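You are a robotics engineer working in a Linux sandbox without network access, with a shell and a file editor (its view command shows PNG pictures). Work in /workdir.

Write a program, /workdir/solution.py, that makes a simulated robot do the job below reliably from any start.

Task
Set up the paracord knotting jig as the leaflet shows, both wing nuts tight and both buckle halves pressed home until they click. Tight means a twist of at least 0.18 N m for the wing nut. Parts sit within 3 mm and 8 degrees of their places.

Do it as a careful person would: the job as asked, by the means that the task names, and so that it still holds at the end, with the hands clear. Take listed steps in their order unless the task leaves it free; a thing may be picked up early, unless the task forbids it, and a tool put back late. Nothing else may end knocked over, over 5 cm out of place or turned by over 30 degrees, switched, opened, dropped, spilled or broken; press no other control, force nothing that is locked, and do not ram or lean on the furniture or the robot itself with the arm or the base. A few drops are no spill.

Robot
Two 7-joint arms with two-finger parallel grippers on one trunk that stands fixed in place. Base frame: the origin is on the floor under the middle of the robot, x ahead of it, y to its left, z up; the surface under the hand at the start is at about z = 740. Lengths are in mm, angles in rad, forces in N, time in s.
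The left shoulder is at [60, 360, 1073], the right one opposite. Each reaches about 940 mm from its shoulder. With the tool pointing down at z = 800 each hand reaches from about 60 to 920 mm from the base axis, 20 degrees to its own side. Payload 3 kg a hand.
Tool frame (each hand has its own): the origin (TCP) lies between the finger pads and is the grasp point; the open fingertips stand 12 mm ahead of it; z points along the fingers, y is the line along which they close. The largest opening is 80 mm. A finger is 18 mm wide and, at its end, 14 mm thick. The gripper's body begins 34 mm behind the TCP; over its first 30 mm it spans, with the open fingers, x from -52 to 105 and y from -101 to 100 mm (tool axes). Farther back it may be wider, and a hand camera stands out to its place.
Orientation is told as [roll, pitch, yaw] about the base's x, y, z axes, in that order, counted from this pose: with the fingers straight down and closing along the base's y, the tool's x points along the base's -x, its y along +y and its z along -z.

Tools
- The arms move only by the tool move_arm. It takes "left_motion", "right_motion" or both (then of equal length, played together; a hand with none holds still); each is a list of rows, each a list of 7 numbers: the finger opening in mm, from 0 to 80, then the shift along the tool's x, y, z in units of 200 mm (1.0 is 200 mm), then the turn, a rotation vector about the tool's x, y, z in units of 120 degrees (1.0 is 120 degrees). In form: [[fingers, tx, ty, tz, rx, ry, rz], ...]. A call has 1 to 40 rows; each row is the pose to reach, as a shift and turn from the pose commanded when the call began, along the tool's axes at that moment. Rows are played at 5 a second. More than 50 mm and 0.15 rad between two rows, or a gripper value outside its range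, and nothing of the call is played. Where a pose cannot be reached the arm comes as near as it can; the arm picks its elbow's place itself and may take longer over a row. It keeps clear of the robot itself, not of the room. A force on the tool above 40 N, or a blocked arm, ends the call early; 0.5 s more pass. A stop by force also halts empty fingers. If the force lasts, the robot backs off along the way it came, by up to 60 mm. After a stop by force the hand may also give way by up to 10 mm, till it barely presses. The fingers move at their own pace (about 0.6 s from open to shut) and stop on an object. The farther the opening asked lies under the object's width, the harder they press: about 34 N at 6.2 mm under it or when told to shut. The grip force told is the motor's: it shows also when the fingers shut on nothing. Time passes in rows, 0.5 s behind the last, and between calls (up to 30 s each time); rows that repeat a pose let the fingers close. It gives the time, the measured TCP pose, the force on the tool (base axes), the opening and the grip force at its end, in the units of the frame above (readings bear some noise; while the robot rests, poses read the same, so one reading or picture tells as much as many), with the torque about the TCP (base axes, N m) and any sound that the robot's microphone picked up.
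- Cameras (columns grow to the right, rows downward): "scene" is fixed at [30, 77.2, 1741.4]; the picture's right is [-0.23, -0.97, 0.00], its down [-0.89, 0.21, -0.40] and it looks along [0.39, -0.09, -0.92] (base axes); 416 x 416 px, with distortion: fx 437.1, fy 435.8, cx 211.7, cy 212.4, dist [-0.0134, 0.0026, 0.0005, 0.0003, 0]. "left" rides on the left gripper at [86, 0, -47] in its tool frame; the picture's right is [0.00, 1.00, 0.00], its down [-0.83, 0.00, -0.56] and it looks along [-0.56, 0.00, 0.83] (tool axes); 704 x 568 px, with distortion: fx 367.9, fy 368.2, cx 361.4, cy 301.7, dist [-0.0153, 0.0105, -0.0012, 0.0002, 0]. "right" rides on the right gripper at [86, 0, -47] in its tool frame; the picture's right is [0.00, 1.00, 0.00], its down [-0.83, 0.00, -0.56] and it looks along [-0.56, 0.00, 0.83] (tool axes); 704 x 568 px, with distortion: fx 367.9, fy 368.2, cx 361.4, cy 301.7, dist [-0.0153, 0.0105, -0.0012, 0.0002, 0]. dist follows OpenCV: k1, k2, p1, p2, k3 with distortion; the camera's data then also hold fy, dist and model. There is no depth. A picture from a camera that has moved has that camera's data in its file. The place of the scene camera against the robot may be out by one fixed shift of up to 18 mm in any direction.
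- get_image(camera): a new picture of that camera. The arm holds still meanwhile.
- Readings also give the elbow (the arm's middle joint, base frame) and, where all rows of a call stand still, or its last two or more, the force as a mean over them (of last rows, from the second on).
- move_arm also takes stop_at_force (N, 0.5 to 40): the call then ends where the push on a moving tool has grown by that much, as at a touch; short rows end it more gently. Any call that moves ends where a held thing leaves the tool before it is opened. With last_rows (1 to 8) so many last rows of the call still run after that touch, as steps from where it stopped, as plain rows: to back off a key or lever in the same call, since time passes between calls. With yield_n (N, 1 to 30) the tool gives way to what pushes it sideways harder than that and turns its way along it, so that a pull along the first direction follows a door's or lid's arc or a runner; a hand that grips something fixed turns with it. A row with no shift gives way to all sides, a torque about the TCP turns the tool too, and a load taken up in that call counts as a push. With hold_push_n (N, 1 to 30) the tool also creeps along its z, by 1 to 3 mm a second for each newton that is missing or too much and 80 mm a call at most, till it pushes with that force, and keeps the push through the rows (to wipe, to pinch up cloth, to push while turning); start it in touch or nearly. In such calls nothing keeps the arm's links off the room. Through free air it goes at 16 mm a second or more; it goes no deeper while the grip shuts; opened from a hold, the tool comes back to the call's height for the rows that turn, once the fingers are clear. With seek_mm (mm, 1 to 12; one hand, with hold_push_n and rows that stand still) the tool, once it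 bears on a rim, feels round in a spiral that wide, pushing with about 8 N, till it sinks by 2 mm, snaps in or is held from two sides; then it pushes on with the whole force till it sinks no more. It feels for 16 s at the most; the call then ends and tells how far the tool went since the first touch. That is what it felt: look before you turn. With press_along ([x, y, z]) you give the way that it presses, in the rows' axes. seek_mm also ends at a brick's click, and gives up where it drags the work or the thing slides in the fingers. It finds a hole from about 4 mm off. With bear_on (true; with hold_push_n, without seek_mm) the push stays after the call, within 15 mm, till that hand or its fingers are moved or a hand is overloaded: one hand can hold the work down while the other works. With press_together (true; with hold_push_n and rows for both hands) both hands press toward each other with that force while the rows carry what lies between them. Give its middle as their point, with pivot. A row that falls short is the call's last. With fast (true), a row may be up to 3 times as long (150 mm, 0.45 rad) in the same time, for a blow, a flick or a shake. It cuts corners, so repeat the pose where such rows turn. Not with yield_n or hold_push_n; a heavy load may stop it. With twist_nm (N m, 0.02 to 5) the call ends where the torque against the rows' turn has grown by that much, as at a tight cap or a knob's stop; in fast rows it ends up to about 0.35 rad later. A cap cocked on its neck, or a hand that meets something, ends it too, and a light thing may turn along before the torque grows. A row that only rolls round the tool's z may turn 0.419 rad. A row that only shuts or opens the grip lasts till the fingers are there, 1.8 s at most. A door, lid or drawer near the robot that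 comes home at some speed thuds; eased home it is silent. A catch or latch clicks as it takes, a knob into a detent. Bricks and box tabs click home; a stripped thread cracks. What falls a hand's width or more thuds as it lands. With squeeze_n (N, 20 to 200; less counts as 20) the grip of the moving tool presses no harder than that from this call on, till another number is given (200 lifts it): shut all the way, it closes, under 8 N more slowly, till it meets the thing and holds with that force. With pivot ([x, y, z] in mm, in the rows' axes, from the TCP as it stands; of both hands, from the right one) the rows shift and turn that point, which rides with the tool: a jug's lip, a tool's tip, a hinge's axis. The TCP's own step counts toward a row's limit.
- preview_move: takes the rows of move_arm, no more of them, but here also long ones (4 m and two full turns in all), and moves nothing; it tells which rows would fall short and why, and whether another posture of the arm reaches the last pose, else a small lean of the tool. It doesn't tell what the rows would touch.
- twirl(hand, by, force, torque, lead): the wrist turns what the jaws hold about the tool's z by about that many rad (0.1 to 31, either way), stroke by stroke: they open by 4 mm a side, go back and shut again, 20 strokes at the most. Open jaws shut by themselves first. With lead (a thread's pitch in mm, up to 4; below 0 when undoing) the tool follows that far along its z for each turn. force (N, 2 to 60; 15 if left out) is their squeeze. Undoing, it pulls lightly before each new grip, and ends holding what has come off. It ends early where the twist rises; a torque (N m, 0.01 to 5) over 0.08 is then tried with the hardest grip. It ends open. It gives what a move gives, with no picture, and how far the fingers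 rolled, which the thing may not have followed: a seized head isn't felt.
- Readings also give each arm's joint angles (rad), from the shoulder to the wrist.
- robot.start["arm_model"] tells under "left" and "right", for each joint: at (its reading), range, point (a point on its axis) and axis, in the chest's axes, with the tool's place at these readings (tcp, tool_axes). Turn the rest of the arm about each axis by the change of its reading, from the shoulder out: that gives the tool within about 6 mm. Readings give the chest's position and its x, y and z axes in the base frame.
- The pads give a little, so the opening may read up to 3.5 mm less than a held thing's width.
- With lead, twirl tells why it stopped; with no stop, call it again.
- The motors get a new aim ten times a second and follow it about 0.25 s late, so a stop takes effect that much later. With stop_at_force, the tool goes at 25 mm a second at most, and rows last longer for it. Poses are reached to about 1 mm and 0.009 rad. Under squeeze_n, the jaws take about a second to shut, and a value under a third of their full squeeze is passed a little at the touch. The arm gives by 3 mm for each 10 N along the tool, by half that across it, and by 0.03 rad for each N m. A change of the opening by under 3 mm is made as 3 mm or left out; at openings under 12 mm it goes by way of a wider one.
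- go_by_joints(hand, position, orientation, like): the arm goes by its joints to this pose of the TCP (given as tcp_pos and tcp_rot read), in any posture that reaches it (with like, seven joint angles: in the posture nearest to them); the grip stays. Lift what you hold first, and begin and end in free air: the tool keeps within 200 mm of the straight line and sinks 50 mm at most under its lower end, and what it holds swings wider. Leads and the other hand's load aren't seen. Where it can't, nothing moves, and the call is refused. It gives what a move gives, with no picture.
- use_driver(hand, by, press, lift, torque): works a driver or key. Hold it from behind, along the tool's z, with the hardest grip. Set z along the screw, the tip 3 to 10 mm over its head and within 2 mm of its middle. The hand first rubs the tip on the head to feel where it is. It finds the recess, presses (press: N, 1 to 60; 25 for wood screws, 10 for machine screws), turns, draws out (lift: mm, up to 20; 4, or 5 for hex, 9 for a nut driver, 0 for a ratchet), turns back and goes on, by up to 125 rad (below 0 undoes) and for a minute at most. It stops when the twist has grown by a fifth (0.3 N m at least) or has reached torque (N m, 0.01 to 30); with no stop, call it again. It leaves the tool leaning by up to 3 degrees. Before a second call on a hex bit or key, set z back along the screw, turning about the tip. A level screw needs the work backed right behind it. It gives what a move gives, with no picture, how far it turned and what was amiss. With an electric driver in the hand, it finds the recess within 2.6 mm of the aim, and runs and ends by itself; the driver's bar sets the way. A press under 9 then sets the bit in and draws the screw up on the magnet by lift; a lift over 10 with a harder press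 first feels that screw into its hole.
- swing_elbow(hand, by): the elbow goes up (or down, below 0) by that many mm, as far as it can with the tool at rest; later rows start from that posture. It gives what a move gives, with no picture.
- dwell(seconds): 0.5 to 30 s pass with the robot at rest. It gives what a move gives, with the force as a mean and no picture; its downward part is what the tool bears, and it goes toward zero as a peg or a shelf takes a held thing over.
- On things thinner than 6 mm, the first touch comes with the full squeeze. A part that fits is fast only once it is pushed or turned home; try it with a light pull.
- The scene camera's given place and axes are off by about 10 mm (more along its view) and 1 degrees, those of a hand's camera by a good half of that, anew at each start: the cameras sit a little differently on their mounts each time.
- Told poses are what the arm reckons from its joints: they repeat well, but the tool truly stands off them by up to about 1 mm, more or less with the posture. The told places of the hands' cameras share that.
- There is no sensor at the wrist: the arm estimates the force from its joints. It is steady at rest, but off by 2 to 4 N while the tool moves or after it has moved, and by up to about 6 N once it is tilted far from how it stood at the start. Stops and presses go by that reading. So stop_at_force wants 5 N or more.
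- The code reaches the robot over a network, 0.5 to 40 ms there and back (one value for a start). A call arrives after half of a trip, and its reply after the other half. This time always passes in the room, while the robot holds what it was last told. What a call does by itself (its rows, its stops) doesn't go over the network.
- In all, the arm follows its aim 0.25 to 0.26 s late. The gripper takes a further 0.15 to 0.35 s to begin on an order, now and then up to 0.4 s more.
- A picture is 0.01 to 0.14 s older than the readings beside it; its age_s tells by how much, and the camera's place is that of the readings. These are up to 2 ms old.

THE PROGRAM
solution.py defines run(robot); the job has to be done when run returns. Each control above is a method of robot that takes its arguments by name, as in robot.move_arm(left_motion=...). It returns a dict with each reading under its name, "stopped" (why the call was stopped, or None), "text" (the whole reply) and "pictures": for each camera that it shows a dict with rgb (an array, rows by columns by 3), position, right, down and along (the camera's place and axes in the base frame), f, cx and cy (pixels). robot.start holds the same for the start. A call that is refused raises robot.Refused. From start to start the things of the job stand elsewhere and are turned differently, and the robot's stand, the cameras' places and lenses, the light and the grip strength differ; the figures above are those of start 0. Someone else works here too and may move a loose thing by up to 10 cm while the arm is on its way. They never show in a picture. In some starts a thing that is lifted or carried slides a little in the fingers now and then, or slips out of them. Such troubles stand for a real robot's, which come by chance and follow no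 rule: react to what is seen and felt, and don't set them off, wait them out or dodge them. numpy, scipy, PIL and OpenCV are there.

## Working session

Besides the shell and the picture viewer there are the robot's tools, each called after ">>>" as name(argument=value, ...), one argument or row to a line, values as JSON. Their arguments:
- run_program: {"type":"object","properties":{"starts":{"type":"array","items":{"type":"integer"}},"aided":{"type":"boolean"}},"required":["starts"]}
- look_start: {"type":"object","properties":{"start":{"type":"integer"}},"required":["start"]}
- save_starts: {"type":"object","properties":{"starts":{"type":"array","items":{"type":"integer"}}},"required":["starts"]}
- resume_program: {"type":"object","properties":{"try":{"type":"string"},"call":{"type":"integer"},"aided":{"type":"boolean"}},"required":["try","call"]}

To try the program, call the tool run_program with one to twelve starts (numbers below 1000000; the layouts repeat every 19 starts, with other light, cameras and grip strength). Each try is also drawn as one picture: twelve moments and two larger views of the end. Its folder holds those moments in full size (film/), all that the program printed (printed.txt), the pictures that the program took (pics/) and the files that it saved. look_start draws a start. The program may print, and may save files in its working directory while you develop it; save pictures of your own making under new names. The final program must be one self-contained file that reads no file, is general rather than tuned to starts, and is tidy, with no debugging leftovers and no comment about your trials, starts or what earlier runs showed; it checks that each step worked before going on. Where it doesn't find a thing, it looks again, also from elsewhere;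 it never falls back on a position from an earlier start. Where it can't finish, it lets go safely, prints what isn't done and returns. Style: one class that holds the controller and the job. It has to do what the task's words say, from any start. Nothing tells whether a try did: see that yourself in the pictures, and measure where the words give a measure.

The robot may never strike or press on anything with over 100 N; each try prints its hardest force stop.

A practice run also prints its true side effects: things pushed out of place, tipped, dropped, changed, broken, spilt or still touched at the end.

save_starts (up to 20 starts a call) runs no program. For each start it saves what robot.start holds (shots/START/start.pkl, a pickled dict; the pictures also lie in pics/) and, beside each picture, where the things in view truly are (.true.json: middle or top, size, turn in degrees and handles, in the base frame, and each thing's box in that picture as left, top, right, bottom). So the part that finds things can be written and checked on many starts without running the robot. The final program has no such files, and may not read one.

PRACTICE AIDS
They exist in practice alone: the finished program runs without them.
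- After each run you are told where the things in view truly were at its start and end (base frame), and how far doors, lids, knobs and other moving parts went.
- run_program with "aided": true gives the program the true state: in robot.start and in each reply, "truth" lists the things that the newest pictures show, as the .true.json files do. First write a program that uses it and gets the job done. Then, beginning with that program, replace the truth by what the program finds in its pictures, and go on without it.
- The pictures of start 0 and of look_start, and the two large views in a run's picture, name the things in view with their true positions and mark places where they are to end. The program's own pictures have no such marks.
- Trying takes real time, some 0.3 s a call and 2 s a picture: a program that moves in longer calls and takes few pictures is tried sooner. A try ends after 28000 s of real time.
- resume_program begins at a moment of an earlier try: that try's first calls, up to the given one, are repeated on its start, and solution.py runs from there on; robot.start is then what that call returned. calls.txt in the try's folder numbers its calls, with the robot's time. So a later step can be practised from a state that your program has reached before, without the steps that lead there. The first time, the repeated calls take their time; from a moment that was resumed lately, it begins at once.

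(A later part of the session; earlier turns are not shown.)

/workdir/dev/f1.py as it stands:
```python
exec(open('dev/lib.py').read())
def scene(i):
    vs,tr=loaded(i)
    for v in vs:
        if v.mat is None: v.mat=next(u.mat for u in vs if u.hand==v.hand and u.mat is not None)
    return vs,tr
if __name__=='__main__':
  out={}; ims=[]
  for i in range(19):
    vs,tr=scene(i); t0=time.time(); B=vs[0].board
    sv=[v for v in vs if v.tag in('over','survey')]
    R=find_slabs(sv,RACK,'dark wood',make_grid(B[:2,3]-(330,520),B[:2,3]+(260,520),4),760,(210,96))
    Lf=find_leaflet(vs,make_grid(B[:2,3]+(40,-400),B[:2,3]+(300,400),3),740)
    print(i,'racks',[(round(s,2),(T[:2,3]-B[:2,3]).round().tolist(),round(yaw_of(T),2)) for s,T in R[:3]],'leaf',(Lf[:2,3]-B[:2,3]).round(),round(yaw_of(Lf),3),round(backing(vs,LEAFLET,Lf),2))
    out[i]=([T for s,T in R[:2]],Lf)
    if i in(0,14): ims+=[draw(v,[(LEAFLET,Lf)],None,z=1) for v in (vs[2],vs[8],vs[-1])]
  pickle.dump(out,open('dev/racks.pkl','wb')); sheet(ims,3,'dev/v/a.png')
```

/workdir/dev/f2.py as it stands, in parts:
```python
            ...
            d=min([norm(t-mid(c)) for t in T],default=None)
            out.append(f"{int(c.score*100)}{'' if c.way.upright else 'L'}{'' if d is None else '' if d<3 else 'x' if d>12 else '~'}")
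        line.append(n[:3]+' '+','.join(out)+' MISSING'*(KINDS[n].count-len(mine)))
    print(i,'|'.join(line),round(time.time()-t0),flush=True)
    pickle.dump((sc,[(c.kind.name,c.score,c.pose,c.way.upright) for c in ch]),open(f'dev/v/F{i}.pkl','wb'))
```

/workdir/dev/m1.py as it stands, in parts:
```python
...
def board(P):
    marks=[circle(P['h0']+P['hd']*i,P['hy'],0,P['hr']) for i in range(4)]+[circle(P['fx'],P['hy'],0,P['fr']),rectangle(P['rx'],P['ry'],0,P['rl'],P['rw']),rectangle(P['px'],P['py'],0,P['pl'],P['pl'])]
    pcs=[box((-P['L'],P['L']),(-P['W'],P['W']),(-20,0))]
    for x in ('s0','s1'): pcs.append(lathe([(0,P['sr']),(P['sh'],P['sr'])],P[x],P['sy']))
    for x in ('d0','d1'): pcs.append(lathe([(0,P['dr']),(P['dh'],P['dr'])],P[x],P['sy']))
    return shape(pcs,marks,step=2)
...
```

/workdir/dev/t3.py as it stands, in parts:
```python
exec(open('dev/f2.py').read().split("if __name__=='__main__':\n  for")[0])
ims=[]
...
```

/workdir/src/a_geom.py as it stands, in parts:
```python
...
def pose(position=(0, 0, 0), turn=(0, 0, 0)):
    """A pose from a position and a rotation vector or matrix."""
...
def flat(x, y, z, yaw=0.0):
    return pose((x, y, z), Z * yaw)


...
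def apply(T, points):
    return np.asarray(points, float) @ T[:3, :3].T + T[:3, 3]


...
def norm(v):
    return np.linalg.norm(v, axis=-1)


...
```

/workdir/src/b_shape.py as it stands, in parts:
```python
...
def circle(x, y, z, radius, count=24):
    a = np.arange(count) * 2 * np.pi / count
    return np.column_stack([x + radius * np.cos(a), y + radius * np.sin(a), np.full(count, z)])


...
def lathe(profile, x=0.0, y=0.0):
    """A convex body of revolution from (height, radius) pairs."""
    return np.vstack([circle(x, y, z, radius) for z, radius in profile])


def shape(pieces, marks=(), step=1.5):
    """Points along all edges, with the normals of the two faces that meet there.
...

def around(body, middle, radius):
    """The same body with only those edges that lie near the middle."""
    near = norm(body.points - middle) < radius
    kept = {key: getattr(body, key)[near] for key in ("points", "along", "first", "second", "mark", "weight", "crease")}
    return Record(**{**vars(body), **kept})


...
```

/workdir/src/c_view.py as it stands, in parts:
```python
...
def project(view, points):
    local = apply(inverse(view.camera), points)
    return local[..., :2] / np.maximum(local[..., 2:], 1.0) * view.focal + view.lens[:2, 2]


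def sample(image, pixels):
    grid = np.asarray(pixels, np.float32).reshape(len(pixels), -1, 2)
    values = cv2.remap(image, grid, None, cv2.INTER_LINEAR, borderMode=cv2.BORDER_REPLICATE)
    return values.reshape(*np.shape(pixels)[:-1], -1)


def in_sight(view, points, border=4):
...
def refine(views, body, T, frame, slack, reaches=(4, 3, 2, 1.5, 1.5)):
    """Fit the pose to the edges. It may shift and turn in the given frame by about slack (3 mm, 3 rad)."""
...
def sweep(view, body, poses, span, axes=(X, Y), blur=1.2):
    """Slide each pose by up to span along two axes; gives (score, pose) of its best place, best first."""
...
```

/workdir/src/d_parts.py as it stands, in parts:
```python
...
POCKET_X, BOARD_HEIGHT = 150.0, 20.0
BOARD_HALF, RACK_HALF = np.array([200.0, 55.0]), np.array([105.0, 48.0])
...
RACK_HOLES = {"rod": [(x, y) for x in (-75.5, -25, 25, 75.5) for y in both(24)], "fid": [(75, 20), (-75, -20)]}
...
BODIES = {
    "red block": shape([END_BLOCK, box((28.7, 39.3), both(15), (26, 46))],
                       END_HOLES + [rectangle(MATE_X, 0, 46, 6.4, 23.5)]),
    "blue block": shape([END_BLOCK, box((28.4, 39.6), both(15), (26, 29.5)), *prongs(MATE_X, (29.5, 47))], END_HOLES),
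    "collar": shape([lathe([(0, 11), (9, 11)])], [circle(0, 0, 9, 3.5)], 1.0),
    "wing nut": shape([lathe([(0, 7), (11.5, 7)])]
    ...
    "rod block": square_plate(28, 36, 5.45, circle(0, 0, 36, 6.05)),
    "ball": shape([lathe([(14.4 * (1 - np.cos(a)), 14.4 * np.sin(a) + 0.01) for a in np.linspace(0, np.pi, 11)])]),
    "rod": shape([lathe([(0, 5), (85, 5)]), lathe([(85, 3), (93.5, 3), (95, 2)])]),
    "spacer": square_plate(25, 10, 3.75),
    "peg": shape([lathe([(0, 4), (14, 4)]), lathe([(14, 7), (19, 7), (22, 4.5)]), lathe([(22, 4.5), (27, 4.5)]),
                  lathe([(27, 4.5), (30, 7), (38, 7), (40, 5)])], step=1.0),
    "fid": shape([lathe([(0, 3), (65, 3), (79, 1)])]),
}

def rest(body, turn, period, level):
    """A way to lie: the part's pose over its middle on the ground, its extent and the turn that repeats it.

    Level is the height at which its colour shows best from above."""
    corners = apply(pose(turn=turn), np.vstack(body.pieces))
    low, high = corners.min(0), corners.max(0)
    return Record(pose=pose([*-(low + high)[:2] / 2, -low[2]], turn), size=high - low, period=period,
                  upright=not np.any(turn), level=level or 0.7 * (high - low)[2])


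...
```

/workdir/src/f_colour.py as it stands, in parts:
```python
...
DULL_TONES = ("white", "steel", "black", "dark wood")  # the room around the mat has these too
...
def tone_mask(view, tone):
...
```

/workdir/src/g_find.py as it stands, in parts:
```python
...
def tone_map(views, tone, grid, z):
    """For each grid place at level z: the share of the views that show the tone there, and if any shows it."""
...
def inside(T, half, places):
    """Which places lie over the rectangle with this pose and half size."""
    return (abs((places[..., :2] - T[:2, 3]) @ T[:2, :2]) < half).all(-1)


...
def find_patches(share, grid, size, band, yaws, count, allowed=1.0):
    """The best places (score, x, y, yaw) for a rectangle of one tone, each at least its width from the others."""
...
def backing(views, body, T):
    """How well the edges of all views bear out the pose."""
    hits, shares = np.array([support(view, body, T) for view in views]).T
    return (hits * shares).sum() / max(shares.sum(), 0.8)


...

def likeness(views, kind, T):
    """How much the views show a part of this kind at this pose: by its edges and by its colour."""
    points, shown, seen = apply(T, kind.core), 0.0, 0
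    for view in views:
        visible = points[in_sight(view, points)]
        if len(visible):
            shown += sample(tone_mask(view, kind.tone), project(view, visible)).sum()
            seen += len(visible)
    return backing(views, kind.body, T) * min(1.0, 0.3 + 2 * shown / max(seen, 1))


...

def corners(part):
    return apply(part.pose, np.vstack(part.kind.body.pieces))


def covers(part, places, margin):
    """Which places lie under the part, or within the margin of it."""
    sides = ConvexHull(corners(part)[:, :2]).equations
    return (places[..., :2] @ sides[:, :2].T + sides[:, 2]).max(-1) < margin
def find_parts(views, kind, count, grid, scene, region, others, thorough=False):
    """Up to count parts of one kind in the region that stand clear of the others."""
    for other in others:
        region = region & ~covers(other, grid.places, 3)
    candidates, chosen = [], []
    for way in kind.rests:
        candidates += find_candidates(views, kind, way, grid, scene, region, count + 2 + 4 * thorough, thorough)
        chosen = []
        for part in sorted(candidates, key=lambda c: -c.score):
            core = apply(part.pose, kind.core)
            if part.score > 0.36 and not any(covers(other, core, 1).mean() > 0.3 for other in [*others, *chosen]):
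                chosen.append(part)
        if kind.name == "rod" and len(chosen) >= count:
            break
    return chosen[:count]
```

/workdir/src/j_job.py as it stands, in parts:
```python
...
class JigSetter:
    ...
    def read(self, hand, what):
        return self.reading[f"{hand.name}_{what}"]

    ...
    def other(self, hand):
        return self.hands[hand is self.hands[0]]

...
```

View /workdir/dev/v/a.png

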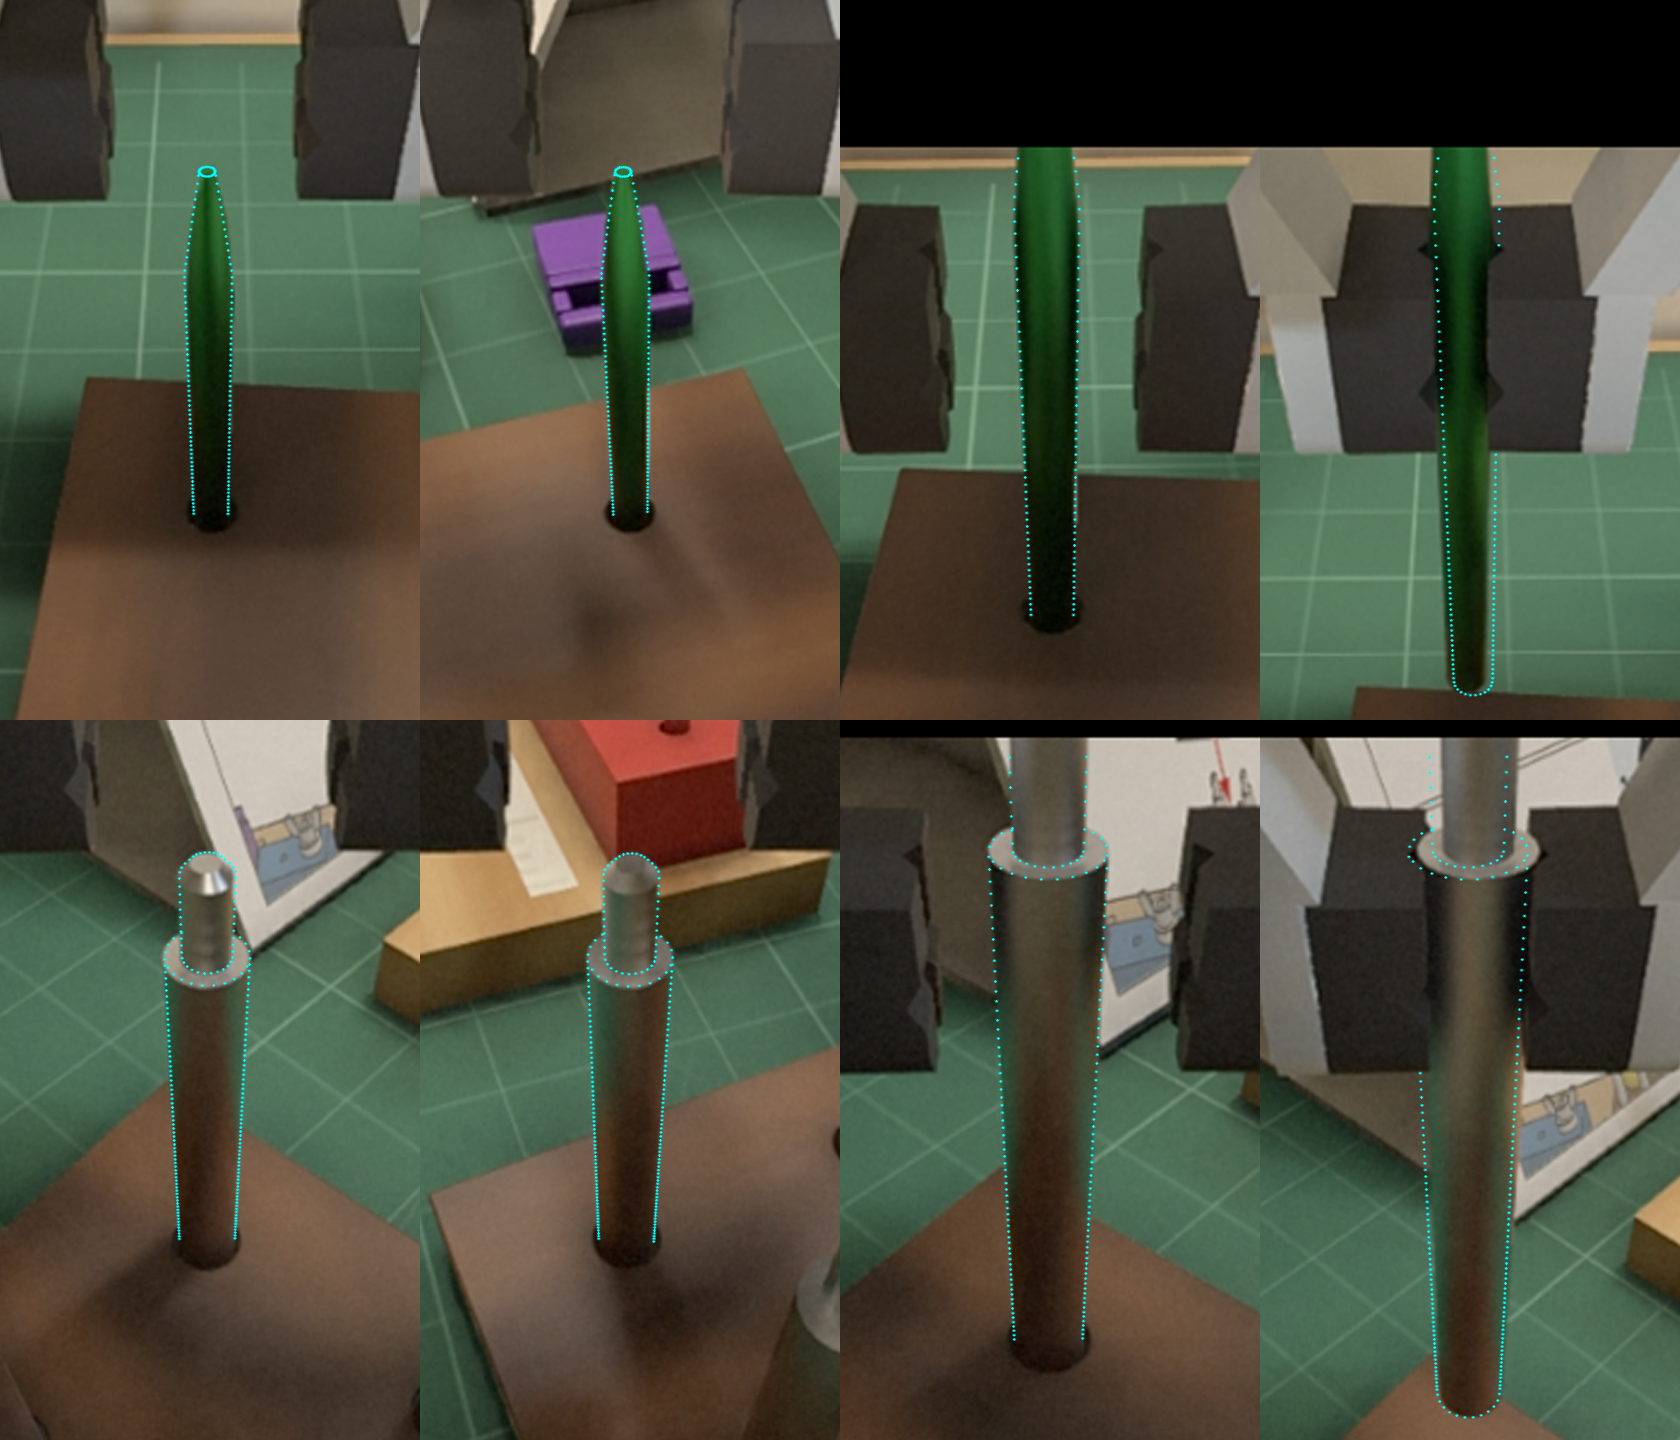

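```bash
cd /workdir && export OMP_NUM_THREADS=1 OPENBLAS_NUM_THREADS=1 && python - <<'E'
import re
def sub(f,a,b):
    s=open(f).read(); assert s.count(a)==1,(f,a,s.count(a)); open(f,'w').write(s.replace(a,b))
f='src/b_shape.py'
sub(f,'''def around(body, middle, radius):
    """The same body with only those edges that lie near the middle."""
    near = norm(body.points - middle) < radius
    kept = {key: getattr(body, key)[near] for key''','''def only(body, chosen):
    """The same body with only the chosen edge points."""
    kept = {key: getattr(body, key)[chosen] for key''')
f='src/d_parts.py'
sub(f,'shape([lathe([(0, 11), (9, 11)])], [circle(0, 0, 9, 3.5)], 1.0)','shape([lathe([(0, 10.05), (1, 11.05), (8.7, 11.05), (9.7, 10.05)])], [circle(0, 0, 9, 3.5)], 1.0)')
sub(f,'14.4 * (1 - np.cos(a)), 14.4 * np.sin(a) + 0.01) for a in np.linspace(0, np.pi, 11)','14.25 * (1 - np.cos(a)), 14.25 * np.sin(a) + 0.01) for a in np.linspace(0, np.pi, 13)')
sub(f,'shape([lathe([(0, 5), (85, 5)]), lathe([(85, 3), (93.5, 3), (95, 2)])])','shape([lathe([(0, 3.2), (1.8, 5), (82.7, 5)]), lathe([(82.7, 3), (94, 3), (95.4, 1.85)])])')
sub(f,'''shape([lathe([(0, 4), (14, 4)]), lathe([(14, 7), (19, 7), (22, 4.5)]), lathe([(22, 4.5), (27, 4.5)]),
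                  lathe([(27, 4.5), (30, 7), (38, 7), (40, 5)])], step=1.0)''','''shape([lathe([(0, 2.25), (1.6, 3.85), (15.2, 3.85)]), lathe([(15.2, 6.85), (17.8, 6.85), (22.3, 4.8)]),
                  lathe([(22.3, 4.8), (27.3, 4.8)]),
                  lathe([(27.3, 4.8), (30.5, 6.85), (38.6, 6.85), (40.7, 4.9)])], step=1.0)''')
sub(f,'shape([lathe([(0, 3), (65, 3), (79, 1)])])','shape([lathe([(0, 1.5), (1.4, 2.9), (66, 2.9), (79.7, 0.85)])])')
s=open(f).read(); a=s.index('def rest('); b=s.index('KINDS = ')
s=s[:a]+'''def rest(body, turn, period, level=0.0, seat=0.0):
    """A way to lie: the part's pose over its middle on the ground, its extent and the turn that repeats it.

    Level is the height at which its colour shows best from above, seat how deep it stands in a rack's hole."""
    corners = apply(pose(turn=turn), np.vstack(body.pieces))
    low, high = corners.min(0), corners.max(0)
    core = np.vstack([0.55 * piece[::1 + len(piece) // 9] + 0.45 * piece.mean(0) for piece in body.pieces])
    return Record(pose=pose([*-(low + high)[:2] / 2, -low[2] - seat], turn), size=high - low, period=period, seat=seat,
                  upright=not np.any(turn), level=(level or 0.7 * (high - low)[2]) - seat,
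                  body=only(body, body.points[:, 2] >= seat - 0.1), core=core[core[:, 2] >= seat])


def make_kind(name, count, tone, level, period, lies=False, seat=0.0):
    body = BODIES[name]
    rests = [rest(body, Z * 0, period, level, seat)] * (seat > 0) + [rest(body, Z * 0, period, level)]
    rests += [rest(body, Y * np.pi / 2, 2 * np.pi)] * lies
    return Record(name=name, count=count, tone=tone, body=body, period=period, rests=rests,
                  standing=rests[-1 - lies], lying=rests[-1])


'''+s[b:]
open(f,'w').write(s)
f='src/g_find.py'
s=open(f).read(); a=s.index('def likeness('); b=s.index('def corners(')
s=s[:a]+'''def likeness(views, kind, way, T):
    """How much the views show a part of this kind at this pose: by its edges and by its colour."""
    points, shown, seen = apply(T, way.core), 0.0, 0
    for view in views:
        visible = points[in_sight(view, points)]
        if len(visible):
            shown += sample(tone_mask(view, kind.tone), project(view, visible)).sum()
            seen += len(visible)
    return backing(views, way.body, T) * min(1.0, 0.3 + 2 * shown / max(seen, 1))


def lay(views, kind, way, x, y, z, yaws, span):
    """The best fit of a part that lies this way near the place."""
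    poses = [flat(x, y, z, yaw) @ way.pose for yaw in yaws]
    shown = lambda view: in_sight(view, apply(poses[0], way.core)).mean()
    views = [view for view in views if shown(view) > 0.3]
    best = Record(kind=kind, score=0.0, pose=poses[0], way=way)
    for view in sorted(views, key=lambda v: norm(v.camera[:3, 3] - (x, y, z)) / shown(v) ** 2)[:2]:
        for _, T in sweep(view, way.body, poses, span)[:2]:
            middle = pose(apply(T, way.core).mean(0))
            T = refine(views, way.body, T, middle, [3, 3, 0, 0, 0, 0.1 * (way.period > 0)], (3, 2, 1.5, 1.5))
            score = likeness(views, kind, way, T)
            if score > best.score:
                best.score, best.pose = score, T
    return best


def find_candidates(views, kind, way, grid, scene, region, count, thorough):
    """Fits of parts that lie this way in the region: on the table, on or in a rack, or on the board."""
    on_racks = np.any([inside(T, RACK_HALF, grid.places) for T in scene.racks], axis=0)
    on_board = inside(scene.board, BOARD_HALF, grid.places)
    top, spots = scene.board[2, 3], []
    counted = inside(scene.mat, scene.mat_half + 6, grid.places) | (kind.tone not in DULL_TONES)
    levels = [(top - BOARD_HEIGHT, ~on_racks & ~on_board), (top, on_racks | on_board & thorough)]
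    for z, allowed in [(top, on_racks)] if way.seat else levels:
        share = tone_map(views, kind.tone, grid, z + way.level)[0] * counted
        yaws = np.arange(0, min(way.period, np.pi), np.pi / 12) if way.period else [0.0]
        if (share * allowed * region).any():
            patches = find_patches(share, grid, way.size[:2] * 0.95, 8, yaws, count, allowed & region)
            spots += [(*patch, z) for patch in patches if patch[0] > 0.08]
    spots = [spot[1:] for spot in sorted(spots, reverse=True)[:count] if spot[0] > 0.3 * max(spots)[0] or thorough]
    holes = [apply(T, (*hole, 0)) for T in scene.racks for hole in RACK_HOLES.get(kind.name, []) if way.seat]
    spots += [(x, y, 0, z) for x, y, z in holes if region[norm(grid.places - (x, y)) < 3].any()]
    turns = np.arange(0, way.period, min(0.17, 7 / norm(way.size[:2]))) if way.period else np.zeros(1)
    return [lay(views, kind, way, x, y, z, yaw + turns, 6 + 0.14 * max(way.size[:2])) for x, y, yaw, z in spots]


'''+s[b:]
s=s.replace('core = apply(part.pose, kind.core)','core = apply(part.pose, part.way.core)')
s=s.replace('''def corners(part):
    return apply(part.pose, np.vstack(part.kind.body.pieces))


def covers(part, places, margin):
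    """Which places lie under the part, or within the margin of it."""
    sides = ConvexHull(corners(part)[:, :2]).equations''','''def covers(body, T, places, margin):
    """Which places lie under the body, or within the margin of it."""
    sides = ConvexHull(apply(T, np.vstack(body.pieces))[:, :2]).equations''')
s=s.replace('covers(other, grid.places, 3)','covers(other.kind.body, other.pose, grid.places, 3)')
s=s.replace('''            if part.score > 0.36 and not any(covers(other, core, 1).mean() > 0.3 for other in [*others, *chosen]):''','''            taken = any(covers(other.kind.body, other.pose, core, 1).mean() > 0.3 for other in [*others, *chosen])
            if part.score > 0.36 and not taken:''')
open(f,'w').write(s)
s=open('dev/f2.py').read().replace("(c.kind.name,c.score,c.pose,c.way.upright)","(c.kind.name,c.score,c.pose,[w is c.way for w in c.kind.rests].index(True))").replace("{'' if c.way.upright else 'L'}","{'S' if c.way.seat else '' if c.way.upright else 'L'}")
open('dev/f2.py','w').write(s)
E
(python dev/f2.py 0 1 2 3 4 5 6 7 8 9 > /tmp/a.txt 2>&1 &  python dev/f2.py 10 11 12 13 14 15 16 17 18 > /tmp/b.txt 2>&1; wait); cat /tmp/a.txt /tmp/b.txt
```

```text
0 red 69|blu 50|col 64,60|win 66L,61L|ora 65L|pur 65L|rod 79|bal 62|rod 62Sx,61Sx,56Sx,48Sx|spa 69|peg 69,64,58,50|fid 51S 36
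1 red 63|blu 47|col 81,56|win 55L,50L|ora 57L|pur 56L|rod 59|bal 54|rod 60Sx,59Sx,59Sx,55Sx|spa 55|peg 65,65,63,61|fid 63S 38
2 red 72|blu 50|col 72,70|win 59L,56L|ora 70L|pur 69L|rod 79|bal 82|rod 62Sx,58Sx,55Sx,53Sx|spa 71|peg 63,61,61,59|fid 79S 40
3 red 66|blu 54|col 72,71|win 68L,62L|ora 59L|pur 65L|rod 68|bal 56|rod 66Sx,64Sx,59Sx,59Sx|spa 67|peg 71,68,57,54|fid 56S 33
4 red 60|blu 52|col 57,54|win 54L,47L|ora 62L|pur 60L|rod 66|bal 80|rod 61Sx,55Sx,54Sx,44Sx|spa 70|peg 66,64,52,49|fid 83S 44
5 red 74|blu 58|col 73,72|win 61L,57L|ora 70L|pur 65L|rod 79|bal 58|rod 72Sx,66Sx,64Sx,60Sx|spa 73|peg 73,68,67,65|fid 81S 37
6 red 65|blu 50|col 77,67|win 52L,50L|ora 57L|pur 56L|rod 70|bal 57|rod 78Sx,58Sx,56Sx,45Sx|spa 63|peg 67,59,56,53|fid 69Sx 48
7 red 66|blu 54|col 70,60|win 56L,51L|ora 74L|pur 58L|rod 68|bal 56|rod 66Sx,56Sx,55Sx,52Sx|spa 69|peg 67,66,64,60|fid 51S 51
8 red 61|blu 49|col 57,55|win 60L,60L|ora 68L|pur 65L|rod 65|bal 64|rod 64Sx,57Sx,54Sx,51Sx|spa 63|peg 60,53,49,48|fid 63Sx 50
9 red 73|blu 53|col 74,63|win 72L,53L|ora 64L|pur 62L|rod 77|bal 69|rod 68Sx,65Sx,59Sx,53Sx|spa 74|peg 75,70,62,58L|fid 75Sx 38
10 red 76|blu 47|col 68,60|win 77L,45L|ora 61L|pur 60L|rod 72|bal 76|rod 68Sx,66Sx,63Sx,58Sx|spa 64|peg 71,71,62,60|fid 62S 36
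11 red 67|blu 55|col 69,63|win 64L,51L|ora 62L|pur 61L|rod 74|bal 64|rod 54Sx,47Sx,47Sx,42Sx|spa 67|peg 61,61,59,56|fid 58S 37
12 red 73|blu 61|col 69,60|win 64L,62L|ora 63L|pur 63L|rod 76|bal 62|rod 63Sx,58Sx,57Sx,54Sx|spa 74|peg 70,69,67Sx,59|fid 75S 35
13 red 72|blu 56|col 80,66|win 58L,50L|ora 66L|pur 66L|rod 79|bal 65|rod 62Sx,60Sx,58Sx,56Sx|spa 72|peg 72,62,60,57|fid 69S 38
14 red 73|blu 49|col 69,57|win 78L,55L|ora 61L|pur 66L|rod 76|bal 58|rod 63Sx,61Sx,54Sx,54Sx|spa 70|peg 65,64,64,63|fid 75S 38
15 red 73|blu 62|col 77,72|win 65L,50L|ora 63L|pur 63L|rod 78|bal 66|rod 63Sx,62Sx,54Sx,48Sx|spa 73|peg 71,63,61,60|fid 60S 37
16 red 69|blu 54|col 80,64|win 80L,67L|ora 69L|pur 58L|rod 74|bal 57|rod 63Sx,62Sx,59Sx,56Sx|spa 73|peg 69,66,65,60|fid 72S 44
17 red 74|blu 53|col 68,63|win 56L,56L|ora 72L|pur 68L|rod 81|bal 61|rod 65Sx,63Sx,63Sx,55Sx|spa 75|peg 66,66,66,64|fid 62S 47
18 red 63|blu 50|col 63,53|win 69L,50L|ora 62L|pur 70L|rod 65|bal 69|rod 68Sx,58Sx,58Sx,57Sx|spa 62|peg 70,62,55L,52|fid 69S 49
```

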